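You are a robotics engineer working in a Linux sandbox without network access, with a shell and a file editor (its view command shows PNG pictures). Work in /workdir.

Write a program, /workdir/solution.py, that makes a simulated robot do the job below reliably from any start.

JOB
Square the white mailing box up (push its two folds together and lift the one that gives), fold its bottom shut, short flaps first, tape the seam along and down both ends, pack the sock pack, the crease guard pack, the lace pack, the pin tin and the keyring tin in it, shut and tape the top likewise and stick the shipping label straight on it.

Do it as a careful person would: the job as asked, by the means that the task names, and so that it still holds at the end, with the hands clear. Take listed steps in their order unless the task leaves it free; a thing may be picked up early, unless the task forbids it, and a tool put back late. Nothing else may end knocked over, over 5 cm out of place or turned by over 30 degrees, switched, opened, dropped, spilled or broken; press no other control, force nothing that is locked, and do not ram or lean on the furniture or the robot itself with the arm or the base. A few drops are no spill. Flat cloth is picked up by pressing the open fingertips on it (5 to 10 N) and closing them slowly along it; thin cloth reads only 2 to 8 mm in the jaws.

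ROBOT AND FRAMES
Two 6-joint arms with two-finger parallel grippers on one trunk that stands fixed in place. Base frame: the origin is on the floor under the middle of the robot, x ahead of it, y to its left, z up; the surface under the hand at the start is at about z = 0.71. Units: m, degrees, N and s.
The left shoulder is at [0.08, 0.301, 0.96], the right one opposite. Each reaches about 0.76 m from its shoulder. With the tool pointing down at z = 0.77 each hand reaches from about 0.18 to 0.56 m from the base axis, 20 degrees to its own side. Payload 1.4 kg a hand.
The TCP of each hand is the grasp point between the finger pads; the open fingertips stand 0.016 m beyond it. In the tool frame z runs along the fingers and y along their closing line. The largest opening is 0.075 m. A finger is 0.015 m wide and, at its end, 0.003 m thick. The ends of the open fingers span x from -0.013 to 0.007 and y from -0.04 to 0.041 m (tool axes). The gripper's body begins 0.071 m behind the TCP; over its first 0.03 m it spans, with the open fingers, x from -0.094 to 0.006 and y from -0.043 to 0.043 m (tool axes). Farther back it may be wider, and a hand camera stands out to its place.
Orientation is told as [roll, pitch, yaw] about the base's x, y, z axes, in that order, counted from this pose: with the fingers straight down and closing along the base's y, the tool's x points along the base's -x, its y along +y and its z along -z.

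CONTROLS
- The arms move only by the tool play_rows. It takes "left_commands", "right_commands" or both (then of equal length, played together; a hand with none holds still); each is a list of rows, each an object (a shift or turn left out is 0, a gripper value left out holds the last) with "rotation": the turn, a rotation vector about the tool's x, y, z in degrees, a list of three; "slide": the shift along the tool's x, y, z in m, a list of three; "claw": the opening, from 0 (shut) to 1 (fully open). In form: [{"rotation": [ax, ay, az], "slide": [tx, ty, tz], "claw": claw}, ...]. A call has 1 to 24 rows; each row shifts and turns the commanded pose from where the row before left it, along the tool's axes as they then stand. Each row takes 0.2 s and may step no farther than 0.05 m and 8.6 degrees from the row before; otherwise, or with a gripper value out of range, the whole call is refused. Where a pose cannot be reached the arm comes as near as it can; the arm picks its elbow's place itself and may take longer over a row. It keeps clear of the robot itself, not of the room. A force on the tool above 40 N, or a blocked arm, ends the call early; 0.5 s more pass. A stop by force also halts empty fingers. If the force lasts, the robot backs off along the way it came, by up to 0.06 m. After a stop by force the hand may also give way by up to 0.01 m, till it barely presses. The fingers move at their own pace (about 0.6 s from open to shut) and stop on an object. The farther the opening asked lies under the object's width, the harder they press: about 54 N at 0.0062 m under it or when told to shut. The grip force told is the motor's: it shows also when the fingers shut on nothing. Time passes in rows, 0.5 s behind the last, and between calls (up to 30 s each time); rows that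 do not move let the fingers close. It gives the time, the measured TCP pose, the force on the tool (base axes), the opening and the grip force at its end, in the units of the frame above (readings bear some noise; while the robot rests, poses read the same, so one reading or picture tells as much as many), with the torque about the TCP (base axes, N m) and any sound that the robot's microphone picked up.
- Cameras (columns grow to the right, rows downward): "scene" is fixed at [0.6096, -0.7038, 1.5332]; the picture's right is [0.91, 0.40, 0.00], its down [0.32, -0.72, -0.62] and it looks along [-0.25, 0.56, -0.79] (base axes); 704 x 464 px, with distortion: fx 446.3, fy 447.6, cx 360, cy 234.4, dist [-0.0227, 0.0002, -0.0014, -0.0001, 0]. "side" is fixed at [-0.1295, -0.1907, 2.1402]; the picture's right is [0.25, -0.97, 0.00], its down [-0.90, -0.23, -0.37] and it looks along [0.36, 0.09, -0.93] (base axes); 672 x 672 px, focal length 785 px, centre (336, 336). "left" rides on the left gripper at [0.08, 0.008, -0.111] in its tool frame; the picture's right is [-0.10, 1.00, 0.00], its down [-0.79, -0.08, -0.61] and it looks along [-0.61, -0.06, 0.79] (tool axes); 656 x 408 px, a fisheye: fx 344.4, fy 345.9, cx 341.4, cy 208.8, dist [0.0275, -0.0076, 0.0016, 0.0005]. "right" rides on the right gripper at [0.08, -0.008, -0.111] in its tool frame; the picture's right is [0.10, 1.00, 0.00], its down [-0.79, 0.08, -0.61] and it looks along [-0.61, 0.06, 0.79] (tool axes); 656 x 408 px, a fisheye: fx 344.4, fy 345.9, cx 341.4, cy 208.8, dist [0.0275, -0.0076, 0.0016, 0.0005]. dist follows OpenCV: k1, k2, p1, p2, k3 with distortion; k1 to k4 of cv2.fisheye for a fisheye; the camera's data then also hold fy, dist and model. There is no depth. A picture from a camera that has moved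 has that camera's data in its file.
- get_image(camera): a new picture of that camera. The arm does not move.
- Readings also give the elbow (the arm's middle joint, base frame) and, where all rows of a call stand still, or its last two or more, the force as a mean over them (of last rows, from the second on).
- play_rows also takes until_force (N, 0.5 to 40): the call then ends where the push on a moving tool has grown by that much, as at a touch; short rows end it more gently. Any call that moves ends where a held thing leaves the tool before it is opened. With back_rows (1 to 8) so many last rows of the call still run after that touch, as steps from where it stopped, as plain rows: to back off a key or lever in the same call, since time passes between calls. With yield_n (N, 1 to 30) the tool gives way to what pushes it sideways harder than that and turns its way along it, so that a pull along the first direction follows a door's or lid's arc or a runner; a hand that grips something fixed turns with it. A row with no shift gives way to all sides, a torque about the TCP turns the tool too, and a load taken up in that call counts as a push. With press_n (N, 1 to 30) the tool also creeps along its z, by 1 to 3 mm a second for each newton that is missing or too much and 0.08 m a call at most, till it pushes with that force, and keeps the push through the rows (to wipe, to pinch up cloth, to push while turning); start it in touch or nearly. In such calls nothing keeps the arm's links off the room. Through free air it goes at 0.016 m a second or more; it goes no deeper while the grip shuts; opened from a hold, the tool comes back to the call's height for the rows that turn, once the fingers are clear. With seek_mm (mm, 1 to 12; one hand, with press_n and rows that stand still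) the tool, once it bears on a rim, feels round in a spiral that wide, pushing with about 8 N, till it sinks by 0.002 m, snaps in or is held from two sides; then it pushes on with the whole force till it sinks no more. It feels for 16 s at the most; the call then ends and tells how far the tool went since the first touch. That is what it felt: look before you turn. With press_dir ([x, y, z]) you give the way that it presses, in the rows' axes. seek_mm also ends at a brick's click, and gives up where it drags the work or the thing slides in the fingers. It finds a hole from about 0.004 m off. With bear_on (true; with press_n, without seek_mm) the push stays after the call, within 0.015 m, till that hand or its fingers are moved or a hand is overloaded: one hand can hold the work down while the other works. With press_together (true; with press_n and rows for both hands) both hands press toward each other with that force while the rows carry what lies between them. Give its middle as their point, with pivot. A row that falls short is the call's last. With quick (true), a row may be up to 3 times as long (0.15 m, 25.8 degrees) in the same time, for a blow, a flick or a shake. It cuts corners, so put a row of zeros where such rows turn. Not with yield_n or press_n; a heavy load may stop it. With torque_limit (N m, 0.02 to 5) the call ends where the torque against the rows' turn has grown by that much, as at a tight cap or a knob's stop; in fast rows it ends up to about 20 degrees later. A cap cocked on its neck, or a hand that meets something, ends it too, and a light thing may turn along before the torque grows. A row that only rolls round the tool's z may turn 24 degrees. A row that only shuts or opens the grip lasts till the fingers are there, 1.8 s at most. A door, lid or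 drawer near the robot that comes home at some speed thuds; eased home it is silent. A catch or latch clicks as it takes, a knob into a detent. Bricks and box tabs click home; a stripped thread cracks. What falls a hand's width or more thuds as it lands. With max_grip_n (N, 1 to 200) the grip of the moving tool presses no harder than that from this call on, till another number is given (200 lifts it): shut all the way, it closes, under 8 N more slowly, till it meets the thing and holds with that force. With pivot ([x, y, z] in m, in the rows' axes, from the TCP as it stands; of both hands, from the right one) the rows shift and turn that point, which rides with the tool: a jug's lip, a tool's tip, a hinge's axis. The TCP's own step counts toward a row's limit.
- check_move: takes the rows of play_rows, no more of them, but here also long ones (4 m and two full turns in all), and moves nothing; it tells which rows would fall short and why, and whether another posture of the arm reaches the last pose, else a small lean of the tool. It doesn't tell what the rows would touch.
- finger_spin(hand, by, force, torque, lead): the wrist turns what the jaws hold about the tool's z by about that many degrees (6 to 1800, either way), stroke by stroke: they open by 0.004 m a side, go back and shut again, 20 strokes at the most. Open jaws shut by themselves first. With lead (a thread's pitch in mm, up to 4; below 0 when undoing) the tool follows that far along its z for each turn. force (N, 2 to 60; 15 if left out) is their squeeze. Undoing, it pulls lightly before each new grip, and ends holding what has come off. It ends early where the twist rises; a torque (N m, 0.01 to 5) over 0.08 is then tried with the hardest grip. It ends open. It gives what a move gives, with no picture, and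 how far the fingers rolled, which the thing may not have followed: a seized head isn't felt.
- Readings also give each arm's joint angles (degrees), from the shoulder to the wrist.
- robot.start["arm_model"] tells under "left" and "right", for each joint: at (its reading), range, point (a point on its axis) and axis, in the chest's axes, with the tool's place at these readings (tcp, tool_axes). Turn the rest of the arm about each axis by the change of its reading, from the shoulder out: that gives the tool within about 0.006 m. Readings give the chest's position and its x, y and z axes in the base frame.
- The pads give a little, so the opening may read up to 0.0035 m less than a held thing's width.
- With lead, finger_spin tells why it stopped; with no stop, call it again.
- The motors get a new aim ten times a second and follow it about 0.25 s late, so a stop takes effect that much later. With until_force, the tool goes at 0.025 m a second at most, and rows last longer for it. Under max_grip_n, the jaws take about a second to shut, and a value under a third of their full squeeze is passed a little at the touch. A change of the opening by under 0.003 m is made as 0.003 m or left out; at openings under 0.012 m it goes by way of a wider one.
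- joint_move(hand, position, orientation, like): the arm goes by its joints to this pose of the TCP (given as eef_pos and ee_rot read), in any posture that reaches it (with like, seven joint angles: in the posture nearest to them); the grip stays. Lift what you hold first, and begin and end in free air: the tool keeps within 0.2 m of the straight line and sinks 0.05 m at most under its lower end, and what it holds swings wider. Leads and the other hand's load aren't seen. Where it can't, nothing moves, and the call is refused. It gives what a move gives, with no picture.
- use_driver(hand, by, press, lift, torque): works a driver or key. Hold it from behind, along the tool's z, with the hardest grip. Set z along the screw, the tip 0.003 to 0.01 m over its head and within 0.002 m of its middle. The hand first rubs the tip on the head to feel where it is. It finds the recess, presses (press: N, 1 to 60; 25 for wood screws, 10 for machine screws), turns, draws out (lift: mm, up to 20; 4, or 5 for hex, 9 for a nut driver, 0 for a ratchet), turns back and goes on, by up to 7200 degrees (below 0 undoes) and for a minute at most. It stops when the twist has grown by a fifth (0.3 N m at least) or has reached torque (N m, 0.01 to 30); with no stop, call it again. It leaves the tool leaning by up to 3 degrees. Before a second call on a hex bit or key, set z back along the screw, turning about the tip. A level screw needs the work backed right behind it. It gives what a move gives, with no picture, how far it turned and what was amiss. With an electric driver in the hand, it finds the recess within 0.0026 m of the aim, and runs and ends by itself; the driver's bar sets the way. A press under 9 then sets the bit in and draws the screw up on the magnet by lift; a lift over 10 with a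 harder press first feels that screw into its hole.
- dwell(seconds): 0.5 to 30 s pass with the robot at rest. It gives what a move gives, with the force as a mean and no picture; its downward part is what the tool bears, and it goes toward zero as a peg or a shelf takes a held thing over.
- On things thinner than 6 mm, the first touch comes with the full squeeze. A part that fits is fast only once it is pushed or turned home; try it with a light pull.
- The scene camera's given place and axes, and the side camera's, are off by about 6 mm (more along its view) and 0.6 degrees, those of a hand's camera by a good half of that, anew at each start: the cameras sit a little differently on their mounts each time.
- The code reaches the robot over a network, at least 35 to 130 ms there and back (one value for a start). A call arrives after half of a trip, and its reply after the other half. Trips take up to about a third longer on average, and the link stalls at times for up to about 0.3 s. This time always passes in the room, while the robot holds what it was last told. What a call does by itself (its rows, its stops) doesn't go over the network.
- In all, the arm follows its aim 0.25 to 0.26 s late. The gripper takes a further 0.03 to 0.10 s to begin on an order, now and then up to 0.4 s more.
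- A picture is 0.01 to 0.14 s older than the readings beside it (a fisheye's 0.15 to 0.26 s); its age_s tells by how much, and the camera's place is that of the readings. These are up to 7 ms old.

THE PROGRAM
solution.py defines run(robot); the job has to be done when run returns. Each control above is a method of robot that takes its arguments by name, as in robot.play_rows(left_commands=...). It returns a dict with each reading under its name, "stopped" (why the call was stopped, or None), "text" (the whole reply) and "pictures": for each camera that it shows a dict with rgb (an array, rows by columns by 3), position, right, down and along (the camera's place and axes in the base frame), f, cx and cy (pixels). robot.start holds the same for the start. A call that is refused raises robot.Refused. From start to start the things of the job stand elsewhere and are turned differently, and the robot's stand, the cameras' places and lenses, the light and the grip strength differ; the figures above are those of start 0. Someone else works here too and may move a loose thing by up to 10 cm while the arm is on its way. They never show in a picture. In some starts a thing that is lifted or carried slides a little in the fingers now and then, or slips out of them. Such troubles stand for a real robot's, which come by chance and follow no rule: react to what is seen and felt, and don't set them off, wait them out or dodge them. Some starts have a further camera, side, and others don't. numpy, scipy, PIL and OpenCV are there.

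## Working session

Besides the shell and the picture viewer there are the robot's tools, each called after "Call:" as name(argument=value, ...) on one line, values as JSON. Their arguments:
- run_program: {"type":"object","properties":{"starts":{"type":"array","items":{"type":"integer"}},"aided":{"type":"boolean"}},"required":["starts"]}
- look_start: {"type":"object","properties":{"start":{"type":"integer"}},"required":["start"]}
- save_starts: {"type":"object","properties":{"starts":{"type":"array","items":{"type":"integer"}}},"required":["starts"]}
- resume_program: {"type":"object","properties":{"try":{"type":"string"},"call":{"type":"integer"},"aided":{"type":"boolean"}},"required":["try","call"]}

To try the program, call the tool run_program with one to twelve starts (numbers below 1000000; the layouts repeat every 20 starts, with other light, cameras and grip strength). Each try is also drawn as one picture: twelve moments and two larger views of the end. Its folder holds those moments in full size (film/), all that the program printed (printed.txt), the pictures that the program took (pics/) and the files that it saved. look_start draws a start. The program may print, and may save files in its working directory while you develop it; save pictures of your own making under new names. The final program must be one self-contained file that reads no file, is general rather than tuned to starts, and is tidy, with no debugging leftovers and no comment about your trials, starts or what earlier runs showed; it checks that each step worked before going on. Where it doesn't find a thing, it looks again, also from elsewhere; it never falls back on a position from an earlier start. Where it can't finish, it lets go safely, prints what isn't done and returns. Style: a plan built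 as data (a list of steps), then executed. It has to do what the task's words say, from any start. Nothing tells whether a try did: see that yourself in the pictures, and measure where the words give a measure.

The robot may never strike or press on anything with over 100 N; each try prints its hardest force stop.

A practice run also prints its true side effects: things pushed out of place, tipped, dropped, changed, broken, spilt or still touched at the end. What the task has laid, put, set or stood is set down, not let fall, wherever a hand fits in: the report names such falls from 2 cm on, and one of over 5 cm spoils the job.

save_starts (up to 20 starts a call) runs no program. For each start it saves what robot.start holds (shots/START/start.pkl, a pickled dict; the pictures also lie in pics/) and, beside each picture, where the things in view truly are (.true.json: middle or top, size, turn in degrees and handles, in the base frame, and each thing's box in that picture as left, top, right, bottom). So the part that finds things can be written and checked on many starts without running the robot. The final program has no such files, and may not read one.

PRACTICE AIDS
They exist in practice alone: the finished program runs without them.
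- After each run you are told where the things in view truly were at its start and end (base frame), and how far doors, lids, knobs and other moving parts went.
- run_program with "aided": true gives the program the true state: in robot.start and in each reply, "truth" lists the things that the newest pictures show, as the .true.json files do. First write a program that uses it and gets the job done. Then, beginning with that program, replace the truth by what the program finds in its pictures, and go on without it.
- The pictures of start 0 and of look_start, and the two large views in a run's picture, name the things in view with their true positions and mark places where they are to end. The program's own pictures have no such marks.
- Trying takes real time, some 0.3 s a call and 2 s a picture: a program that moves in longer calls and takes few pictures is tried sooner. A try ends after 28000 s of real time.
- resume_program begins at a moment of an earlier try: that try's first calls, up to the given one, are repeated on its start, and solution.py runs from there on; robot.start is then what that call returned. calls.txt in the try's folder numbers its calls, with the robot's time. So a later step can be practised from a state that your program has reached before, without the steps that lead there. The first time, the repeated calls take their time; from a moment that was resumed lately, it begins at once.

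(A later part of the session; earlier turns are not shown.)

```bash
cd /workdir; cat src/60_box.py src/62_flaps.py src/90_plan.py src/52_sight.py src/53_find.py
```

```text
# ---------------------------------------------------------------- turning the box over

CLAMP_FORCE, CLAMP_WIDTH, FIRM_LEAN = 8.0, 0.04, 15.0


def resting(box, centre, R):
    """The pose of the box when it has these axes and touches the table."""
    return Pose((*centre[:2], TABLE - box.at(Pose(R=R)).points()[:, 2].min()), R)


class Carry:
    """The way of the box, just above the table, between fingertips on its short walls.

    It comes down `tilted` on an edge, and from there it twists between the fingertips to its goal while the wrists stay up."""

    def __init__(self, bench, tilted, goal, most_lean, most_rise):
        start, self.most_lean, self.most_rise = bench.box.pose, most_lean, most_rise
        distance, angle = start.gap(tilted)
        self.share = np.r_[0, 0, np.linspace(0, 1, 4 * int(max(angle / 9, distance / 0.03, 1)) + 1), 1, 1, 1]
        steps = [resting(bench.box, step.p, step.R) for step in map(partial(start.toward, tilted), self.share[:-2])] + [goal] * 2
        self.poses = stacked(steps)
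        self.poses.p[2:-3, 2] += 0.012
        self.inward, self.paths, self.margin = {}, {}, 1.0
        for hand in HANDS:
            self.plan(bench, hand, np.clip(start.R[2].round() + tilted.R[2].round(), -1, 1))

    def plan(self, bench, hand, up):
        """The fingertips bear high up on the wall. They carry weight only while they stand nearly square to it."""
        poses, share = self.poses, self.share
        end = np.sign(poses[0].axis(0)[1]) * SIDE[hand]
        inward = self.inward[hand] = -end * poses.axis(0)
        spots = poses((end * (LENGTH / 2 + CARD), 0.05 * up[1], 0))
        spots[[0, -1]] -= 0.018 * inward[[0, -1]]
        frames = poses.R.copy()
        frames[-2:] = turn(0.7 * poses[-3].gap(poses[-1])[1] * cross(Z, inward[-1])) @ frames[-3]
        blocks, own = bench.obstacles('box'), bench.box.at(Pose()).blocks()

        def tools(rows, at=slice(None)):
            spin, first, bulge, last = rows.T[..., None]
            lean = first + (last - first) * share[at] + 4 * bulge * share[at] * (1 - share[at])
            R = frames[at] @ rx(spin) @ ry(np.clip(lean, -self.most_lean, self.most_lean) - 90 * end)
            rise = up[2] * (self.most_rise - (CLAMP_WIDTH / 2 + 0.003) * np.abs(sin(spin)) - 0.008 * np.abs(cos(spin)))
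            return touching(spots[at] + times(rise, poses[at].axis(2)), inward[at], R, CLAMP_WIDTH)

        def score(rows, at=np.r_[0, 1, 4:len(share) - 4:4, -3, -2, -1]):
            q = bench.body.arms[hand].roughly(tools(rows, at))
            balls = bench.balls(hand, q, CLAMP_WIDTH)
            margins = joint_margin(q) / 8, balls.clear_of(blocks) / 0.015, balls.without_tips().seen_from(poses[at]).clear_of(own) / 0.008
            slant = np.maximum(np.abs(rows[:, 1:]).max(axis=1) - FIRM_LEAN, 0)
            return np.minimum(np.min(margins, axis=(0, 2)), 1) - np.abs(np.diff(q, axis=1)).max(axis=(1, 2)) / 300 - slant / 60

        span = vec(180, self.most_lean, 8, self.most_lean)
        best, margin = search(score, -span, span, count=200)
        note('clamp', hand, best.round(), margin) #DEV
        self.paths[hand], self.margin = tools(best[None])[0], min(self.margin, margin)

    def run(self, bench):
        if self.margin < -0.6:
            raise Failed('the hands cannot clamp the box where it is')
        body = bench.body

        def tools(at):
            return {hand: path[at] for hand, path in self.paths.items()}

        def pushes(at, force, lift):
            return {hand: force * inward[at] + lift * Z for hand, inward in self.inward.items()}

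        bench.travel(tools(0), claw=CLAMP_WIDTH)
        confirm(bench, 'box')
        body.settle(HANDS)
        body.move(tools(1), step=0.007)
        body.move(tools(1), pushes(1, CLAMP_FORCE, 0.55), rest=2)
        body.must(body.follow(tools(slice(2, -2)), pushes(slice(2, -2), CLAMP_FORCE, 0.55), rest=1))
        body.move(tools(-2), pushes(-2, CLAMP_FORCE / 2, -1), step=0.007)
        body.withdraw(pushes(-1, -0.018, 0))
        bench.box = bench.box.at(self.poses[-1]).upright()


def work_spot(bench, box):
    """Where the box stands best when it is this way up, as the pose of its footprint."""
    edge, leaflet = bench.things['table'].pose.p[0], bench.things['leaflet'].pose.p[0]
    left, right = (bench.things[name].points()[:, 1] for name in BOARDS)
    x = min(max(0.365, edge + 0.105), leaflet - (0.15 if box.top[0] > 0.7 else 0.11))
    y = np.clip(np.clip(0, right.max() + 0.135, left.min() - 0.135), -0.075 if box.top[2] < -0.7 else -0.045, 0.01)
    return Pose((x, y, TABLE), rz(90 + heading(vec(x - 0.06, y)) / 3))


def can_be_led(box):
    return box.pose.R[2, 2] > 0.7 and all(abs(box.flaps[side, 1]) < 15 for side in SHORT_SIDES + LONG_SIDES)


def box_is_placed(bench):
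    box = bench.box
    return is_near(box.pose, work_spot(bench, box), 0.022, 7) and not (can_be_led(box) and abs(box.corner - 90) > 6)


def lead_box(bench, goal):
    """Pinch both upper short flaps, and so bring the open box to its goal and back into square."""
    body, box = bench.body, bench.box
    steps = [box.pose, *straight(box.pose, goal, 0.012, 3, least=5)]
    boxes = [box.at(step).sheared(corner) for step, corner in zip(steps, np.linspace(box.corner, 90 + (90 - box.corner) / 5, len(steps)))]
    paths = {}
    for hand, side in zip(HANDS, SHORT_SIDES):
        edges = stacked([state.flap(side, 1) @ Pose((FLAP - 0.008) * Z) for state in boxes])
        axes = bench.posture(hand, lambda axes: edges[[0, -1]] @ Pose(R=axes), [boxes[0], boxes[-1]], axes_from(-Z, -side[0] * X), (45, 0, 0), 0.04)
        paths[hand] = edges @ Pose(R=axes)
    starts, ends = ({hand: path[at] for hand, path in paths.items()} for at in (0, -1))
    bench.travel({hand: start.shifted(0.05 * Z) for hand, start in starts.items()}, claw=0.045)
    confirm(bench, 'box')
    body.move(starts, step=0.012)
    body.grip(HANDS, 0, 30)
    body.move({hand: start.shifted(0.012 * Z) for hand, start in starts.items()}, step=0.006)
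    body.must(body.follow({hand: path.shifted(0.012 * Z) for hand, path in paths.items()}, rest=2))
    body.insist(ends)
    body.move({hand: body.goal(hand).shifted(-0.012 * Z) for hand in HANDS}, step=0.005, rest=1)
    body.move(ends, step=0.005)
    body.grip(HANDS, 0.03)
    body.move({hand: end.shifted(0.05 * Z) for hand, end in ends.items()}, step=0.015)
    bench.box = boxes[-1].sheared(90.0)


def shift_box(bench):
    spot, start = work_spot(bench, bench.box), bench.box.pose
    goal = resting(bench.box, spot.p, spot.R @ rz(-heading(start.axis(0))) @ start.R)
    if can_be_led(bench.box):
        lead_box(bench, goal)
    else:
        Carry(bench, goal, goal, 50, 0.025).run(bench)


def roll_box(bench):
    """Tip the box over by a quarter turn, away from the robot; or first shift it, if the hands have no room for that."""
    start = bench.box.pose
    rolled = rx(90) @ rz(-heading(start.axis(0))) @ start.R
    spot = work_spot(bench, bench.box.at(Pose(R=rz(90) @ rolled)))
    goal = resting(bench.box, spot.p, spot.R @ rolled)
    depth = WIDTH / 2 + CARD if abs(rolled[2, 2]) > 0.7 else HEIGHT / 2 + FLAP
    tilted = goal.turned(turn(-(8 if goal.p[2] > start.p[2] else 20) * spot.axis(0)), spot(depth * Y))
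    carry = Carry(bench, tilted, goal, FIRM_LEAN, 0.039)
    if carry.margin > 0.1 or box_is_placed(bench):
        carry.run(bench)
    else:
        shift_box(bench)


# ---------------------------------------------------------------- folding the flaps

FLAP_SET, OVER_BEND, TUCK = 0.61, 153.0, 50.0
SWEEP_GAP, SWEEP_RISE = 0.015, 0.032
SEAM_WIDTH, SEAM_FORCE = 0.046, 13.0


def leaning(toward, angle, camera):
    """Tool axes of a hand that points down and leans toward a side, with its camera on a given side."""
    return axes_from(-Z * cos(angle) - unit(toward) * sin(angle), camera)


def between(first, last, step):
    return np.linspace(first, last, int(np.max(np.abs(np.subtract(last, first))) / step) + 2)


class Sweep(NamedTuple):
    """Shut fingertips that follow an upper flap round its crease, `aside` from the flap's middle."""
    box: Box
    side: tuple
    axes: np.ndarray
    aside: np.ndarray = 0 * Z

    def inward(self, angles):
        return -self.box.flap(self.side, 1, angles).axis(1)

    def poses(self, angles, gap=0.0):
        spot = self.box.flap(self.side, 1, angles)(triple(0, CARD / 2 + gap, 0.068)) + self.aside
        return touching(spot, self.inward(angles), self.axes)

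    def reached(self, tool):
        angles = np.arange(-90.0, 170.0)
        return angles[np.argmin(np.linalg.norm(self.poses(angles)(TIP) - tool(TIP), axis=-1))]


def sweep_flaps(body, sweeps, limits, force):
    """Push flaps, one for each hand, to their limits, evenly so that the light box stays where it is.

    A hand that lags gets more force and no farther aim, since its fingertips would slide down to the crease."""
    aims = {hand: sweep.box.flaps[sweep.side, 1] for hand, sweep in sweeps.items()}
    starts, forces = dict(aims), dict.fromkeys(sweeps, force)
    body.move({hand: sweep.poses(aims[hand]) for hand, sweep in sweeps.items()}, step=0.008)
    for _ in range(36):
        reached = {hand: sweep.reached(body.pose(hand)) for hand, sweep in sweeps.items()}
        note('sweep', *aims.values(), '|', *reached.values(), '|', *forces.values(), verbose=1) #DEV
        behind = min((angle - starts[hand] for hand, angle in reached.items() if angle < limits[hand] - 4), default=None)
        if behind is None:
            return
        paths, pushes = {}, {}
        for hand, sweep in sweeps.items():
            forces[hand] = np.clip(forces[hand] + np.clip((aims[hand] - reached[hand] - 2) / 5, -1, 1), force / 2, 2.2 * force)
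            angles = np.linspace(aims[hand], np.clip(starts[hand] + behind + (10 if behind < 55 else 22), aims[hand], limits[hand]), 4)[1:]
            paths[hand], aims[hand] = sweep.poses(angles), angles[-1]
            pushes[hand] = times(forces[hand] * np.clip((angles - starts[hand]) / 15, 0, 1), sweep.inward(angles))
        body.must(body.follow(paths, pushes))
    raise Failed('a flap is jammed')


def crease_flaps(bench, sweeps, limits, force):
    """Fold two opposite flaps in, hold them until their creases take a set, and let them spring back."""
    body = bench.body
    starts = {hand: sweep.poses(bench.box.flaps[sweep.side, 1], SWEEP_GAP) for hand, sweep in sweeps.items()}
    bench.travel({hand: start.shifted(SWEEP_RISE * Z) for hand, start in starts.items()}, claw=0)
    confirm(bench, 'box')
    body.settle(HANDS, 0.003)
    body.move(starts, step=0.012)
    sweep_flaps(body, sweeps, limits, force)
    body.call('dwell', seconds=10)
    clear = {hand: FLAP_SET * limit - 10 for hand, limit in limits.items()}
    body.follow({hand: sweep.poses(between(limits[hand], clear[hand], 10), 0.004) for hand, sweep in sweeps.items()})
    body.move({hand: sweep.poses(clear[hand], 0.02) for hand, sweep in sweeps.items()})
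    for hand, sweep in sweeps.items():
        bench.box = bench.box.folded([sweep.side], FLAP_SET * (limits[hand] - 3))


def fold_short_flaps(right_limit, bench):
    """Bent far enough into the box, a short flap comes back to lie flat."""
    outward = {hand: SIDE[hand] * bench.box.pose.axis(0) for hand in HANDS}
    sweeps = {hand: Sweep(bench.box, side, leaning(outward[hand], 30, outward[hand])) for hand, side in zip(HANDS, SHORT_SIDES)}
    crease_flaps(bench, sweeps, {'left': OVER_BEND, 'right': right_limit}, 3.5)


def fold_long_flaps(bench):
    along, toward = bench.box.pose.axis(0), bench.box.pose.axis(1)
    sweeps = {'left': Sweep(bench.box, NEAR, leaning(along + 0.6 * toward, 36, along), -0.02 * along),
              'right': Sweep(bench.box, FAR, leaning(-along - 0.1 * toward, 42, -along), -0.02 * along)}
    angles, gaps, rises = vec(0, 0, 30, 60, 88), vec(SWEEP_GAP, 0, 0, 0, 0), times(vec(SWEEP_RISE, 0, 0, 0, 0), Z)
    boxes = [bench.box.folded(LONG_SIDES, angle) for angle in angles]

    def way(hand, axes):
        return sweeps[hand]._replace(axes=axes).poses(angles, gaps).shifted(rises)

    for hand in 'right', 'left':
        other = OTHER[hand]
        others = bench.balls(other, bench.body.arms[other].roughly(way(other, sweeps[other].axes)), 0)
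        sweeps[hand] = sweeps[hand]._replace(axes=bench.posture(hand, partial(way, hand), boxes, sweeps[hand].axes, (25, 15, 40), others=others))
    crease_flaps(bench, sweeps, dict.fromkeys(HANDS, 88.0), 6.0)


def pinched(box, angles, axes):
    """The left hand's pose on the left corner of the far flap; `axes` count from the flap's."""
    return box.flap(FAR, 1, angles) @ Pose((0.022 - LENGTH / 2, 0, FLAP - 0.016), axes)


def tuck_far_flap(bench):
    """Turn the far flap over the right short one, which the right hand holds flat; from then on it keeps that flap down.

    A push with one hand would send the box away, so the left hand pinches the flap and turns it."""
    body, box = bench.body, bench.box
    angles, outward = np.linspace(0, TUCK, 4), -box.pose.axis(0)
    boxes = [box.folded([FAR], angle) for angle in angles]
    axes = bench.posture('left', partial(pinched, box, angles), boxes, axes_from(vec(sin(42), 0, -cos(42)), -X), (20, 0, 0), 0.01)
    short, grip = Sweep(box, RIGHT, leaning(outward, 30, outward), 0.025 * box.pose.axis(1)), pinched(box, 0.0, axes)
    bench.travel({'left': grip @ Pose(-0.045 * Z), 'right': short.poses(box.flaps[RIGHT, 1], 0.025)}, claw={'left': 0.03, 'right': 0})
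    confirm(bench, 'box')
    body.settle(['left'])
    body.move({'left': grip}, step=0.012)
    body.grip(['left'], 0)
    sweep_flaps(body, {'right': short}, {'right': 98.0}, 3.5)
    body.must(body.follow({'left': pinched(box, between(0, TUCK, 4), axes)}, {'left': -3 * Z}, rest=2))
    body.call('dwell', seconds=8)
    body.follow({'left': pinched(box, between(TUCK, FLAP_SET * TUCK, 5), axes)})
    body.grip(['left'], 0.02)
    body.move({'right': short.poses(90.0, 0.05), 'left': body.goal('left') @ Pose(-0.05 * Z)}, step=0.012)
    bench.box = box.folded([RIGHT], 86.0).folded([FAR], FLAP_SET * TUCK)


def press_seam(bench, hand):
    """With one finger on each long flap, the hand presses both shut near its end of the box."""
    body, box = bench.body, bench.box
    outward = SIDE[hand] * box.pose.axis(0)
    shut = touching(box.pose((SIDE[hand] * 0.08, 0, DECK)), -Z, leaning(outward, 14, outward))
    bench.travel({hand: shut.shifted(0.07 * Z)}, claw=0.066)
    confirm(bench, 'box')
    body.settle([hand])
    body.move({hand: shut.shifted(0.04 * Z)}, step=0.01)
    body.move({hand: shut.shifted(0.022 * Z)}, {hand: -SEAM_FORCE / 2 * Z}, step=0.005, claw=SEAM_WIDTH)
    body.move({hand: shut}, {hand: -SEAM_FORCE * Z}, step=0.005, rest=2)
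    bench.box = box.folded(LONG_SIDES, 90.0)


def flaps_are_past(sides, angle, bench):
    return all(bench.box.flaps[side, 1] > angle for side in sides)


# ---------------------------------------------------------------- the plan

class Step(NamedTuple):
    """An aim, the action that reaches it, the look that follows, the test of what was seen, and what must hold before."""
    aim: str
    act: Callable
    look: Callable
    reached: Callable
    needs: tuple = ()
    tries: int = 4


def look_at_box(bench):
    find(bench, 'box')


def look_at_gun(bench):
    if not bench.holder(GUN):
        find(bench, GUN)


def look_at_item(name, bench):
    if bench.holder(name):
        put_item_back(bench)
    find(bench, name)


GUN_HOME = Step('put the tape gun back', return_gun, look_at_gun, gun_is_home)
IN_PLACE = Step('set the box on the work spot', shift_box, look_at_box, box_is_placed, (GUN_HOME,))
FLAT_IN_PLACE = Step('draw the flat box to the work spot', drag_box, look_at_box, flat_box_is_placed)
SQUARE = Step('square the box up', square_box, look_at_box, box_is_square, (FLAT_IN_PLACE,), tries=7)
LABEL_READY = Step('take the label', take_label, look_at_label, lambda bench: bench.holder('label'))


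def turning(aim, reached, *needs):
    return Step(aim, roll_box, look_at_box, reached, needs, tries=6)


def taping_half(end, hand):
    gun = Step(f'take the tape gun in the {hand} hand', partial(fetch_gun, TAPING[hand]), look_at_gun, partial(gun_is_held, TAPING[hand]))
    return Step(f'tape the {hand} half of the {end} seam', partial(tape_half, hand), look_at_box, lambda bench: hand in bench.taped, (IN_PLACE, gun))


def taping_steps(end):
    long_flaps = Step(f'fold the long {end} flaps', fold_long_flaps, look_at_box, partial(flaps_are_past, LONG_SIDES, 42), (IN_PLACE,))
    return [long_flaps, taping_half(end, 'left'), taping_half(end, 'right'), GUN_HOME]


PLAN = [
    Step('find the things on the table', survey_table, lambda bench: None, lambda bench: bench.homes, tries=2),
    SQUARE,
    turning('turn the box bottom up', lambda bench: bench.box.top[2] < -0.9, SQUARE),
    Step('fold the short bottom flaps', partial(fold_short_flaps, OVER_BEND), look_at_box, partial(flaps_are_past, SHORT_SIDES, 84), (IN_PLACE,)),
    *taping_steps('bottom'),
    turning('tip the box on its side', lambda bench: bench.box.top[2] > -0.5),
    turning('turn the box top up', lambda bench: bench.box.top[2] > 0.9),
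    *(Step(f'pack the {name}', partial(pack, name), partial(look_at_item, name), partial(is_packed, name), (IN_PLACE,), tries=5) for name in GOODS),
    Step('fold the short top flaps', partial(fold_short_flaps, 105.0), look_at_box,
         lambda bench: flaps_are_past([LEFT], 84, bench) and flaps_are_past([RIGHT], 50, bench), (IN_PLACE,)),
    Step('tuck the far flap over the short ones', tuck_far_flap, look_at_box, partial(flaps_are_past, [FAR], 20), (IN_PLACE,)),
    *taping_steps('top'),
    Step('stick the label on', stick_label, look_at_label, lambda bench: bench.labelled, (IN_PLACE, LABEL_READY), tries=3),
]


def achieve(bench, step):
    """Act and look until the step's aim is seen to be reached."""
    for attempt in range(step.tries):
        if step.reached(bench):
            return
        for need in step.needs:
            achieve(bench, need)
        bench.attempt = attempt
        begin(bench, step.aim) #DEV
        try:
            step.act(bench)
        except Failed as trouble:
            print(f'{step.aim}: {trouble}')
            bench.back_off()
        step.look(bench)
    if not step.reached(bench):
        raise Failed(f'could not {step.aim}')


def clear_hands(bench):
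    """Set down what the hands still hold, and take them away from the work."""
    for attempt in range(2):
        with suppress(Failed):
            if attempt:
                bench.back_off()
            if bench.holder(GUN):
                return_gun(bench)
            if bench.loads['left']:
                put_item_back(bench)
            bench.retire()
            return


def run(robot):
    bench = Bench(Body(robot))
    for done, step in enumerate(PLAN):
        try:
            achieve(bench, step)
        except (Failed, robot.Refused) as trouble:
            print(f'Stopped: {trouble}. Not done: {"; ".join(rest.aim for rest in PLAN[done:])}.')
            break
    clear_hands(bench)


# ---------------------------------------------------------------- looking at things

def viewpoint(bench, hand, points, azimuth, elevation, others):
    """A free pose from which the hand's camera sees most of the points, from about this direction."""
    arm, lens, blocks = bench.body.arms[hand], bench.body.lenses[hand], bench.obstacles()
    centre = (points.min(axis=0) + points.max(axis=0)) / 2
    distance = 0.14 + 1.2 * np.linalg.norm(points - centre, axis=1).max()
    mask = lens.open_mask().astype(np.float32) / 255

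    def cameras(rows):
        around, above, farther, roll, across, down = np.moveaxis(rows, -1, 0)
        back = rz(azimuth + around) @ ry(-elevation - above)
        return Pose(centre + times(distance + farther, back[..., 0]), back @ ry(-90) @ rz(roll) @ ry(across) @ rx(down))

    def score(rows):
        camera = cameras(rows[:, None])
        q = arm.roughly(camera[:, 0] @ arm.mount.inverse())
        balls = bench.balls(hand, q, 0.075)
        room = np.min([joint_margin(q) / 8, balls.clear_of(blocks) / 0.045, balls.apart_from(others) / 0.06], axis=0)
        seen = sample(mask, lens.pixels(camera.inverse()(points))).mean(axis=1)
        return 2 * np.minimum(room, 1) + seen - np.abs(rows[:, :3]) @ vec(0.004, 0.006, 1.5) - np.abs(q - arm.goal).max(axis=1) / 1000

    high = vec(50, 25, 0.08, 180, 35, 25)
    best, quality = search(score, -high, high, count=200)
    note('viewpoint', hand, best.round(2), quality, verbose=1) #DEV
    if quality < 1:
        raise Failed(f'the {hand} hand finds no place to look from')
    return cameras(best) @ arm.mount.inverse()


def look_over(bench, points, directions):
    """Bring hands to where they see the points from their directions (azimuth, elevation), and take pictures."""
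    points, targets = points[::1 + len(points) // 60], {}
    standing = {hand: bench.balls(hand) for hand in HANDS}
    for hand, direction in directions.items():
        other = OTHER[hand]
        idle = bench.balls(other, bench.body.arms[other].roughly(placed(other, *REST)))
        targets[hand] = viewpoint(bench, hand, points, *direction, idle if other in directions and other not in targets else standing[other])
        standing[hand] = bench.balls(hand, bench.body.arms[hand].roughly(targets[hand]))
    bench.travel(targets, claw=0.075, rest=3)
    return glance(bench, [*directions])


def glance(bench, hands=HANDS):
    return [bench.body.look(name) for name in (*hands, 'scene')]


# ---------------------------------------------------------------- finding things (stand-in)

def survey_table(bench): return DEV['eyes'].survey_table(bench)
def find(bench, name): return DEV['eyes'].find(bench, name)
def confirm(bench, name): return DEV['eyes'].confirm(bench, name)
def look_at_label(bench): return DEV['eyes'].look_at_label(bench)
def look_at_grip(bench): return DEV['eyes'].look_at_grip(bench, bench.holder(GUN))
```

```bash
cd /workdir; cat src/65_tape.py; cat dev/hooks.py
```

```text
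# ---------------------------------------------------------------- the tape gun

# The gun's axes: the origin is in the middle of the roll, x points from the handle to the head, z is up when it lies.
ROLLER, ROLLER_RADIUS = vec(0.105, -0.0608, 0), 0.012
GUN_CENTRE, GUN_WEIGHT = vec(-0.01, -0.012, 0), 4.3
GUN_BALLS = np.array([(0.03 * cos(a), 0.03 * sin(a), 0, 0.03) for a in range(0, 360, 60)] + [(x, -0.028, 0, 0.016) for x in (-0.175, -0.125, -0.08)]
                     + [(0.1, -0.055, z, 0.018) for z in (-0.012, 0.012)] + [(0.07, -0.045, 0, 0.025)])
GUN_PARTS = [*(Block(Pose(R=rz(angle)), (0.102, 0.042, 0.056)) for angle in (0, 45, 90, 135)),
             block_between((-0.19, -0.04, -0.029), (-0.04, -0.016, 0.017)), block_between((0.04, -0.075, -0.029), (0.12, -0.02, 0.028))]
# The gun goes from hand to hand through these holds, each of which leaves room for the next.
HOLDS = LEFT_TAPING, LIFTING, BY_THE_ROLL, RIGHT_TAPING = range(4)
TAPING = {'left': LEFT_TAPING, 'right': RIGHT_TAPING}


def gun_hold(bench, hold):
    """The hand and its load. Where the gun lies near the robot, the lifting hand leans farther, so that its camera clears the trunk."""
    cramped = np.interp(bench.homes[GUN].p[0], (0.335, 0.375), (1, 0))
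    hand, width, grip = [('left', 0.023, Pose((-0.17, -0.028, 0), rx(180) @ ry(56))),
                         ('right', 0.023, Pose((-0.1, -0.028, 0.005 * cramped - 0.002), tool_axes(0, 12 + 5 * cramped, 0))),
                         ('left', 0.051, Pose(0.036 * rz(75) @ X, axes_from(rz(75) @ -X, rz(75) @ Y))),
                         ('right', 0.023, Pose((-0.15, -0.028, 0), ry(40)))][hold]
    return hand, Load(GUN, grip, width, GUN_BALLS, GUN_WEIGHT, GUN_CENTRE, ROLLER)


def grip_gun(bench, gun, hold):
    body, (hand, load) = bench.body, gun_hold(bench, hold)
    body.settle([hand])
    body.move({hand: gun @ load.grip}, step=0.015)
    body.grip([hand], 0)
    note('gripped', hand, body.arms[hand].width, verbose=1) #DEV
    if not load.fills(body.arms[hand]):
        raise Failed(f'the {hand} hand has missed the tape gun')
    bench.load(OTHER[hand], None)
    bench.load(hand, load)
    bench.gun_hold = hold


def take_gun(bench):
    find(bench, GUN)
    gun = bench.things[GUN].pose
    grip = gun @ gun_hold(bench, LIFTING)[1].grip
    bench.travel({'right': grip @ Pose(-0.06 * Z)}, claw=0.05)
    confirm(bench, GUN)
    grip_gun(bench, gun, LIFTING)
    bench.body.must(bench.body.move({'right': grip.shifted(0.09 * Z)}, step=0.012))


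def meeting_place(bench, loads):
    """A pose of the gun, in free air, in which both hands can hold it with little load on their wrists and little twist in their jaws."""
    blocks = bench.obstacles()

    def poses(rows):
        return Pose(rows[..., :3], rz(rows[..., 3]) @ ry(rows[..., 4]) @ rx(rows[..., 5]))

    def score(rows):
        gun, margins, effort = poses(rows[:, None]), [], 0
        for hand, load in loads.items():
            arm, tool, centre = bench.body.arms[hand], gun @ load.grip, load.grip.inverse()(GUN_CENTRE)
            q = arm.roughly(tool @ Pose([0 * Z, -0.06 * Z]))
            droop = np.linalg.norm(joint_torques(hand, q, [(centre, -GUN_WEIGHT * Z)]) / STIFFNESS, axis=-1)
            margins += [joint_margin(q) / 20, arm_balls(arm, q, 0.05).clear_of(blocks) / 0.05, (9 - droop) / 3]
            effort = effort + np.abs(q[:, 1] - arm.goal).max(axis=1) / 1500 + 3 * np.abs(cross(centre, tool.R[:, 0, 2])[:, 1])
        margins.append(Balls(gun(GUN_BALLS[:, :3])[:, None], GUN_BALLS[:, 3]).clear_of(blocks) / 0.05)
        return np.minimum(np.min(np.broadcast_arrays(*margins), axis=(0, 2)), 1) - effort - (rows[:, 2] - 1) / 2

    best, margin = search(score, (0.3, -0.2, 0.93, -180, -60, -180), (0.55, 0.15, 1.2, 180, 90, 180), count=400)
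    note('meet', best, margin, verbose=1) #DEV
    return poses(best)


def pass_gun(bench, hold):
    body, giver, (taker, load) = bench.body, bench.holder(GUN), gun_hold(bench, hold)
    bench.retire([taker])
    bench.travel({giver: meeting_place(bench, {giver: bench.loads[giver], taker: load}) @ bench.loads[giver].grip})
    body.settle([giver], 0.003)
    look_at_grip(bench)
    gun = body.pose(giver) @ bench.loads[giver].grip.inverse()
    bench.travel({taker: gun @ load.grip @ Pose(-0.06 * Z)}, claw=0.075)
    grip_gun(bench, gun, hold)
    body.stay(HANDS, claw={giver: 0.075, taker: 0}, rest=4)
    body.move({giver: body.goal(giver) @ Pose(-0.06 * Z)}, step=0.015)
    bench.keep_hold(taker)
    bench.retire([giver])


def fetch_gun(hold, bench):
    """Only the right hand reaches the gun where it lies."""
    if not bench.holder(GUN):
        take_gun(bench)
    while bench.gun_hold != hold:
        pass_gun(bench, bench.gun_hold + (1 if hold > bench.gun_hold else -1))


def gun_is_held(hold, bench):
    return bench.holder(GUN) and bench.gun_hold == hold


def return_gun(bench):
    body, home = bench.body, bench.homes[GUN]
    fetch_gun(LIFTING, bench)
    bench.travel({'right': (home @ bench.loads['right'].grip).shifted(0.09 * Z)}, rest=2)
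    look_at_grip(bench)
    grip = home @ bench.loads['right'].grip
    body.move({'right': grip.shifted(0.012 * Z)}, step=0.015)
    body.settle(['right'], 0.003)
    body.move({'right': grip}, step=0.004)
    bench.load('right', None)
    bench.things[GUN] = bench.things[GUN].at(home)
    body.stay(['right'], rest=2)
    body.grip(['right'], 0.05)
    body.move({'right': grip @ Pose(-0.07 * Z)}, step=0.015)


def gun_is_home(bench):
    return not bench.holder(GUN) and is_near(bench.things[GUN].pose, bench.homes[GUN], 0.03, 12)


# Each hand tapes its own half of a seam, from the top down its end: a push on the other end would spin the light box.
# A leg of a stroke: how far the roller is from the box's middle and above its flaps, by what angle the handle goes ahead,
# and the push outward and upward. The roller rounds the edge in the air, where a push would throw it off.
END, ON_END, ON_TOP = LENGTH / 2 + CARD, LENGTH / 2 + CARD + ROLLER_RADIUS, ROLLER_RADIUS
STRIP_STARTS = {'left': 0.025, 'right': -0.055}
DOWN_THE_END = [(END, ON_TOP + 0.008, 47, 0, 0), (ON_END + 0.012, 0.004, 52, 0, 0), (ON_END + 0.012, -0.014, 57, 0, 0),
                (ON_END, -0.016, 57, -0.5, 0)] + [(ON_END, -depth, 57, -4.8, 0) for depth in (0.018, 0.034, 0.05)]
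CUTTING = [(ON_END, -0.052, lead, -3.5, 0) for lead in (49, 42, 36, 31)]


def along_the_top(start):
    stops = between(start, END - 0.012, 0.028)
    return ([(start, ON_TOP + 0.01, 43, 0, 0), (start, ON_TOP, 43, 0, -0.5)] + [(along, ON_TOP, 44, 0, -5) for along in stops]
            + [(stops[-1], ON_TOP, 45, 0, -0.5)])


def taping(bench, hand, along, up, lead):
    """The pose of the hand that holds the gun so."""
    axes = np.column_stack([-Z, -SIDE[hand] * X, SIDE[hand] * Y]) @ rz(lead)
    return bench.box.pose @ Pose(triple(SIDE[hand] * along, 0, DECK + up), axes) @ Pose(-ROLLER) @ bench.loads[hand].grip


def roll_along(bench, hand, legs, until=None):
    """Run the roller through legs, or till a sound is heard, and steer it along the seam. Gives the leg with that sound.

    The other hand, which bears on the box, pushes back."""
    body, box, arm, other = bench.body, bench.box, bench.body.arms[hand], OTHER[hand]
    inside, hold, bearing = box.pose.inverse(), body.goal(other), body.arms[other].push[2] * Z
    for leg in legs:
        aside = inside(arm.target(arm.contact))[1] - 0.6 * inside(arm.pose(arm.contact))[1]
        path = straight(body.goal(hand), taping(bench, hand, *leg[:3]).shifted(aside * box.pose.axis(1)), 0.008, least=4)
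        pushes = stretched([arm.push, leg[4] * Z + SIDE[hand] * leg[3] * box.pose.axis(0)], len(path))
        body.must(body.follow({hand: path, other: [hold] * len(path)}, {hand: pushes, other: bearing - pushes * (1, 1, 0)}, rest=1))
        note('leg', *(np.array(leg) * (1000, 1000, 1, 1, 1)).round().astype(int), ((inside(arm.pose(arm.contact)) - DECK * Z) * (1000 * SIDE[hand], 1000, 1000)).round().astype(int), (body.arms[other].miss * 1000).round().astype(int), body.heard, verbose=1) #DEV
        if np.linalg.norm(arm.miss) > 0.03:
            raise Failed('the tape gun ran off the box')
        if until and until in body.heard:
            return leg


def hold_corner(bench, hand, gun):
    """The hand bears on its near corner of the box, clear of the gun's way."""
    body, box = bench.body, bench.box
    outward, weight = SIDE[hand] * box.pose.axis(0), -SEAM_FORCE * Z
    spot = partial(touching, box.pose((SIDE[hand] * 0.095, 0.06, DECK)), -Z)
    bearing = spot(bench.posture(hand, spot, [box], leaning(outward, 8, outward), (8, 12, 90), others=gun, push=weight))
    bench.travel({hand: bearing.shifted(0.04 * Z)}, claw=0)
    confirm(bench, 'box')
    body.settle([hand], 0.003)
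    body.move({hand: bearing}, step=0.008)
    body.move({hand: bearing}, {hand: weight}, rest=1)


def tape_half(hand, bench):
    """The left hand's strip comes first and keeps the flaps shut. The right hand's overlaps it. Tipping the blade onto the tape cuts it."""
    body, other, start = bench.body, OTHER[hand], STRIP_STARTS[hand]
    bench.travel({hand: taping(bench, hand, ON_END + 0.04, 0.02, 45)}, rest=2)
    look_at_grip(bench)
    if hand == 'left':
        press_seam(bench, other)
    else:
        legs = np.transpose(along_the_top(start))[:3]
        hold_corner(bench, other, bench.balls(hand, body.arms[hand].roughly(taping(bench, hand, *legs))))
    bench.travel({hand: taping(bench, hand, start, ON_TOP + 0.025, 43)})
    body.settle([hand], 0.003)
    try:
        roll_along(bench, hand, along_the_top(start) + DOWN_THE_END)
    except Failed:
        roll_along(bench, hand, DOWN_THE_END)
    cut = roll_along(bench, hand, CUTTING, until='snap')
    roll_along(bench, hand, [(*(cut or CUTTING[-1])[:3], 0, 0), (ON_END + 0.03, -0.04, 40, 0, 0)])
    body.withdraw({other: 0.04 * Z})
    if not cut:
        raise Failed('the tape was not cut')

# ================= DEV ONLY
import os,sys,pickle,time,glob,json,traceback
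np.set_printoptions(precision=3,suppress=True,linewidth=200)
_G=globals()
class _P(pickle.Pickler):
    def persistent_id(s,o):
        if isinstance(o,type) and _G.get(o.__name__) is o and o.__module__==_P.__module__: return o.__name__
class _U(pickle.Unpickler):
    def persistent_load(s,n): return _G[n]
def pdump(o,f):
    with open(f,'wb') as h: _P(h).dump(o)
def pload(f):
    with open(f,'rb') as h: return _U(h).load()
class Spy:
    def __init__(s,robot):
        s.r=robot; s.start=robot.start; s.Refused=robot.Refused; s.last=robot.start; s.truth={}; s.n=0; s.note(robot.start); s.body=None; s.extra={}
        s.log='/workdir/state/%d_%d.log'%(time.time(),os.getpid())
    def __reduce__(s): return (dict,())
    def note(s,r):
        for t in r.get('truth') or []: s.truth[t['name'].replace('white mailing ','')]=t
    def __getattr__(s,name):
        f=getattr(s.r,name)
        def g(**kw):
            r=f(**kw); s.note(r); s.n+=1
            if 'time' in r:
                s.last=r
                if s.body is not None: s.dump()
            ex={k:v for k,v in r.items() if not(k.endswith(('_eef_pos','_ee_rot','_ft_force','_ft_torque','_width','_grip_force','_joint angles','_elbow','_mean force')) or k in('stopped','text','time','truth','pictures','chest position','chest axes','taken') or 'allow a turn' in k or (k,str(v))==('heard','rip') or k in('stops so far','head pan, tilt'))}
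            if ex or r.get('stopped'): print('  !!',s.n,r.get('time'),name,ex,r.get('stopped'))
            return r
        return g
    def dump(s):
        import io
        b=io.BytesIO(); _P(b).dump((s.body,s.extra)); r=s.last
        with open(s.log,'ab') as h: pickle.dump((np.r_[r['left_eef_pos'],r['right_eef_pos']],r['time'],s.n,b.getvalue()),h)
def load_state(spy):
    import io
    best=None; here=np.r_[spy.start['left_eef_pos'],spy.start['right_eef_pos']]
    for f in sorted(glob.glob('/workdir/state/*.log'))[::-1][:60]:
        with open(f,'rb') as h:
            while True:
                try: p,t,n,b=pickle.load(h)
                except Exception: break
                d=np.abs(p-here).max()+abs(t-spy.start['time'])*1e-3
                if best is None or d<=best[0]-(0 if best[3]==f else 1e-9): best=(d,n,b,f)
        if best and best[0]<3e-4: break
    if best is None or best[0]>0.008: body,extra,n=pload(glob.glob('/workdir/state/*_t64.pkl')[0])[0],{},41; assert abs(spy.start['time']-64)<1,best and best[0]
    else: body,extra=_U(io.BytesIO(best[2])).load(); n=best[1]
    body.sounds=[]; body.robot=spy; spy.n=n; spy.body=body; spy.extra=extra
    for a in body.arms.values(): a.read(spy.start)
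    print('== RESUMED',n); return body,extra
def crop(v,c,half=60,s=5,g=0.7,step=10):
    x0,y0=int(c[0]-half),int(c[1]-half)
    M=np.array([[s,0,-x0*s],[0,s,-y0*s]],float)
    im=cv2.warpAffine(cv2.cvtColor(v.rgb,cv2.COLOR_RGB2BGR),M,(2*half*s,2*half*s),flags=cv2.INTER_CUBIC); im=(255*(im/255.)**g).astype(np.uint8)
    for k in range(-(-x0//step)*step,x0+2*half,step): cv2.line(im,((k-x0)*s,0),((k-x0)*s,6),(0,255,255)); k%(2*step) or cv2.putText(im,str(k),((k-x0)*s-12,18),0,0.4,(0,255,255))
    for k in range(-(-y0//step)*step,y0+2*half,step): cv2.line(im,(0,(k-y0)*s),(6,(k-y0)*s),(0,255,255)); k%(2*step) or cv2.putText(im,str(k),(8,(k-y0)*s+4),0,0.4,(0,255,255))
    return im,(lambda p:tuple(np.round((np.array(p)-[x0,y0])*s).astype(int).tolist()))
def tri(obs):
    A=np.zeros((3,3));b=np.zeros(3)
    for v,px in obs:
        r=v.pose.R@v.bearings(np.array(px,float)); P=np.eye(3)-np.outer(r,r); A+=P; b+=P@v.pose.p
    p=np.linalg.solve(A,b); return p,[np.linalg.norm(v.project(p)-px).round(1) for v,px in obs]
SIDES={'left':(1,0),'right':(-1,0),'front':(0,-1),'back':(0,1)}
def truth_box(T,guess=None,say=True):
    T={k:t for k,t in T.items()}; obs=[]; box=Box(Pose())
    for n in ('box right wall','box left wall'):
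        if n in T: box.corner=180-T[n]['now']
    if 'box back wall' in T: box.corner=T['box back wall']['now']
    if guess is not None: box.flaps=dict(guess.flaps)
    for n,sd in SIDES.items():
        k='box' if n=='front' else f'box {n} wall'
        if k in T: obs.append((box.wall(sd)[0](CARD/2*Y),T[k]['centre']))
        for e,en in ((-1,'bottom'),(1,'top')):
            k=f'box {n} {en} flap'
            if k in T: box.flaps[sd,e]=T[k]['now']; obs.append((box.flap(sd,e)((0,0,FLAP/2)),T[k]['centre']))
    a,b=(np.array(v) for v in zip(*obs)); r,rs=Rotation.align_vectors(b-b.mean(0),a-a.mean(0)); R=r.as_matrix()
    box.pose=Pose(b.mean(0)-R@a.mean(0),R)
    if say: print('   box',box.pose.p,'u',R[:,0].round(2),'w',R[:,2].round(2),'yaw %.1f corner %.1f'%(heading(R[:,0]),box.corner),'fit mm %.1f/%d'%(np.abs(box.pose(a)-b).max()*1000,len(a)),*[e+':'+','.join('%.0f'%box.flaps[sd,k] for sd in SIDES.values()) for e,k in(('B',-1),('T',1))])
    return box

DEV={}
_print=print
def print(*a,**k):
    if 'spy' in DEV and 'file' not in k and not DEV.get('v'):
        for f in 'log.txt','notes.txt':
            with open(f,'a') as h: _print(*a,file=h)
    else: _print(*a,**k)
def fmt(a):
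    if isinstance(a,(float,np.floating)): return '%.4g'%a
    return str(a)
def note(*a,look=0,cams=('scene',),verbose=0):
    if 'spy' in DEV: print(DEV['spy'].n,*map(fmt,a),file=open('notes.txt','a'))
    if 'spy' not in DEV or verbose>DEV.get('v',0) or a[0] in('posture','clamp','packing') and a[-1]>0: return
    print('   ',*map(fmt,a),flush=True)
    if look: glance(DEV['bench'])
def contacts(tag): pass
def begin(bench,aim):
    DEV['aim']=aim
    if 'spy' in DEV: mark(bench.body,aim.replace(' ','_')+'#%d'%bench.attempt)
def mark(body,tag): body.robot.dump(); print('== MARK',tag,'call',body.robot.n,'time',body.robot.last['time'],'cpu %.0f'%time.process_time(),flush=True)
LEAFLET_PARTS0=[Block(Pose(R=ry(32))@Pose((0.05,0,0.15)),(0.1,0.42,0.3))]
def true_thing(name,T,belief=None):
    """what the truth says, in the program's terms"""
    flat=lambda t,turn_by:Pose(t['centre'],rz(t['yaw']+turn_by))
    if name=='box':
        b=truth_box(T,say=False); sx=np.sign(b.pose.R[1,0]); sz=belief.top_end if belief else 1; sy=sx*sz
        o=Box(b.pose@Pose(R=np.diag([sx,sy,sz])),90+sz*(b.corner-90)); o.top_end=sz; names={v:k for k,v in SIDES.items()}
        for (side,end) in o.flaps:
            k=((int(sx*side[0]),int(sy*side[1])),int(sz*end))
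            o.flaps[side,end]=b.flaps[k] if 'box %s %s flap'%(names[k[0]],'top' if k[1]>0 else 'bottom') in T or not belief else belief.flaps[side,end]
        return o.upright()
    if name==GUN: return Thing(flat(T['red tape gun'],0)@Pose((.0366,.0099,0)),GUN_PARTS)
    if name==FEEDER: return Thing(flat(T['shipping label'],90) if 'shipping label' in T and abs(T['shipping label']['centre'][2]-.791)<.003 else flat(T['label feeder'],90)@Pose((-.026,0,.038)),FEEDER_PARTS)
    if name in GOODS:
        size=np.array(GOODS[name].size)
        return Item(flat(T[name],0),size[[0,2,1]] if 60<T[name].get('tilt',0)<120 and not GOODS[name].round else size,GOODS[name].round)
    if name in BOARDS:
        t=T['prize board' if name==BOARDS[0] else 'tan work board']; return Thing(flat(t,0),[Block(Pose(),t['size'])])
    foot=flat(T['mailing box leaflet'],90)@Pose((-.103,0,-.133))
    if name=='leaflet': return Thing(foot,LEAFLET_PARTS0)
    return Thing(Pose((foot.p[0]-.34,0,TABLE)),[block_between((0,-1,-.1),(1,1,0))])
ALL=lambda:('box',GUN,FEEDER,*GOODS,*BOARDS,'leaflet','table')
def brief(name,t):
    s='%s %.3f %.3f %.3f yaw %.1f'%(name,*t.pose.p,heading(t.pose.axis(0)))
    if name=='box': s+=' cor %.0f top %s '%(t.corner,t.top.round(1))+' '.join(','.join('%.0f'%t.flaps[sd,e] for sd in SHORT_SIDES+LONG_SIDES) for e in(1,-1))
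    return s
def directions_for(bench,name):
    if name=='box': return {h:(125*SIDE[h],48) for h in HANDS if not bench.loads[h]}
    if name in GOODS: return {'left':(160,85 if is_packed(name,bench) else 70)}
    return {'right':(170,62)}
class TrueEyes:
    """stand-in for perception: takes the same pictures, believes the truth"""
    def fresh(s): DEV['spy'].truth={}
    def T(s): return DEV['spy'].truth
    def record(s,kind,name,bench,views,true):
        meta=[{k:v for k,v in vars(w).items() if k!='rgb'} for w in views]
        with open('looks.log','ab') as h: _P(h).dump(dict(kind=kind,name=name,aim=DEV.get('aim'),views=meta,things=dict(bench.things),loads=dict(bench.loads),arms=bench.body.arms,true=true,T=dict(s.T()),time=DEV['spy'].last['time']))
    def survey_table(s,bench):
        views=survey(bench.body)+[bench.body.look('scene')]
        T=s.T(); known=pload('/workdir/dev/layout_T.pkl'); far=lambda K:sum(np.linalg.norm(np.subtract(K[n]['centre'],T[n]['centre'])) for n in('box','sock pack','shipping label','lace pack') if n in T and n in K)
        DEV['spy'].truth={**min(known,key=far),**T}
        true={n:true_thing(n,s.T()) for n in ALL()}; s.record('survey',None,bench,views,true)
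        bench.things.update(true); bench.homes={n:t.pose for n,t in true.items()}
    def seen(s,bench,name):
        try: return true_thing(name,s.T(),bench.things[name])
        except Exception as e: note('no truth for',name,repr(e)); return None
    def find(s,bench,name):
        s.fresh(); d=directions_for(bench,name)
        if name=='box' and 'seam' in DEV['aim']: d={h:(112*SIDE[h],35) for h in HANDS}
        views=look_over(bench,bench.things[name].points(),d); t=s.seen(bench,name); s.record('find',name,bench,views,t)
        if t: note('found',brief(name,t),'off %.0f mm %.1f deg'%tuple(np.array(t.pose.gap(bench.things[name].pose))*(1000,1)) if name!='box' or t.top_end==bench.box.top_end else ''); bench.things[name]=t
        if name=='box': bench.taped={h for h in HANDS if h in DEV['aim'] and DEV.get('cut')==DEV['aim']}
    def confirm(s,bench,name):
        s.fresh(); bench.body.stay(HANDS,rest=1); views=glance(bench); t=s.seen(bench,name); s.record('confirm',name,bench,views,t)
        if t and (np.linalg.norm(t.pose.p-bench.things[name].pose.p)>0.006 or (not getattr(t,'round',0) and abs(wrap(heading(t.pose.axis(0))-heading(bench.things[name].pose.axis(0)),180))>3)):
            note('moved',brief(name,t)); bench.things[name]=t; raise Failed(f'the {name} has been moved')
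    def look_at_grip(s,bench,hand):
        bench.keep_hold(hand); s.fresh(); views=[bench.body.look(hand)]; t=s.T().get('red tape gun'); l=bench.loads[hand]; d=None
        if t: d=(bench.body.pose(hand)@l.grip.inverse()).inverse()(np.array(t['centre']))-(-.0366,-.0099,0)
        s.record('grip',hand,bench,views,d)
        if t and 'handles' in t:
            h=(bench.body.pose(hand)@l.grip.inverse()).inverse()(np.array(t['handles'][0])); c=d+(-.0366,-.0099,0); a=-angle_of(c[0]-h[0],c[2]-h[2]); spin=angle_of(c[0]-h[0],c[1]-h[1])-angle_of(.0934,.0171); roll=bench.gun_hold==BY_THE_ROLL; R=rz(spin) if roll else ry(a)
            move=Pose((c-R@vec(-.0366,-.0099,0))*((1,1,0) if roll else (1,0,1)),R); note('grip',hand,(d*1000).round(),'pivot %.1f spin %.1f'%(a,spin)); bench.load(hand,l._replace(grip=move.inverse()@l.grip))
    def look_at_label(s,bench):
        if 'stick' in DEV['aim']:
            s.find(bench,'box'); t=s.T().get('shipping label')
            if t: p=bench.box.pose.inverse()(t['centre'])-DECK*Z; note('label',(p*1000).round(),wrap(t['yaw']-heading(bench.box.pose.axis(0))+90,180),t['tilt']); bench.labelled=abs(p[2])<.004
        else: s.fresh(); s.record('label',None,bench,glance(bench),None)
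_look=Body.look
def _counted(s,name):
    v=_look(s,name); v.index=DEV['pics']=DEV.get('pics',-1)+1; v.state={h:(a.goal.copy(),a.width) for h,a in s.arms.items()}; return v
Body.look=_counted
def _tape_half(act,bench): act(bench); DEV['cut']=DEV['aim']
PLAN=[st._replace(act=partial(_tape_half,st.act)) if 'half' in st.aim else st for st in PLAN]
def play_plan(robot,first=None,last=None,eyes=TrueEyes):
    spy=Spy(robot); aims=[st.aim for st in PLAN]; index=lambda t:next(i for i,a in enumerate(aims) if t in a)
    if robot.start['time']>0.5: body,extra=load_state(spy); bench=extra['bench']; i0=index(first) if first else extra['step']
    else: body=spy.body=Body(spy); bench=spy.extra['bench']=Bench(body); i0=0
    DEV.update(spy=spy,bench=bench,eyes=eyes(),aim='')
    for i in range(i0,index(last)+1 if last else len(PLAN)):
        spy.extra['step']=i
        try: achieve(bench,PLAN[i])
        except Failed as e: _print('STOPPED',e); mark(body,'stopped'); return
    if not last: clear_hands(bench)
    mark(body,'end'); print('.\n'*0,end='')
def offline(run_dir,call):
    import io
    t=float([l for l in open(run_dir+'/calls.txt') if l.split()[0]==str(call)][0].split()[1])
    for f in sorted(glob.glob('/workdir/state/*.log'))[::-1]:
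        with open(f,'rb') as h:
            while True:
                try: p,tt,n,b=pickle.load(h)
                except Exception: break
                if abs(n-call)<90 and abs(tt-t)<0.051: return _U(io.BytesIO(b)).load()[1]['bench']
```

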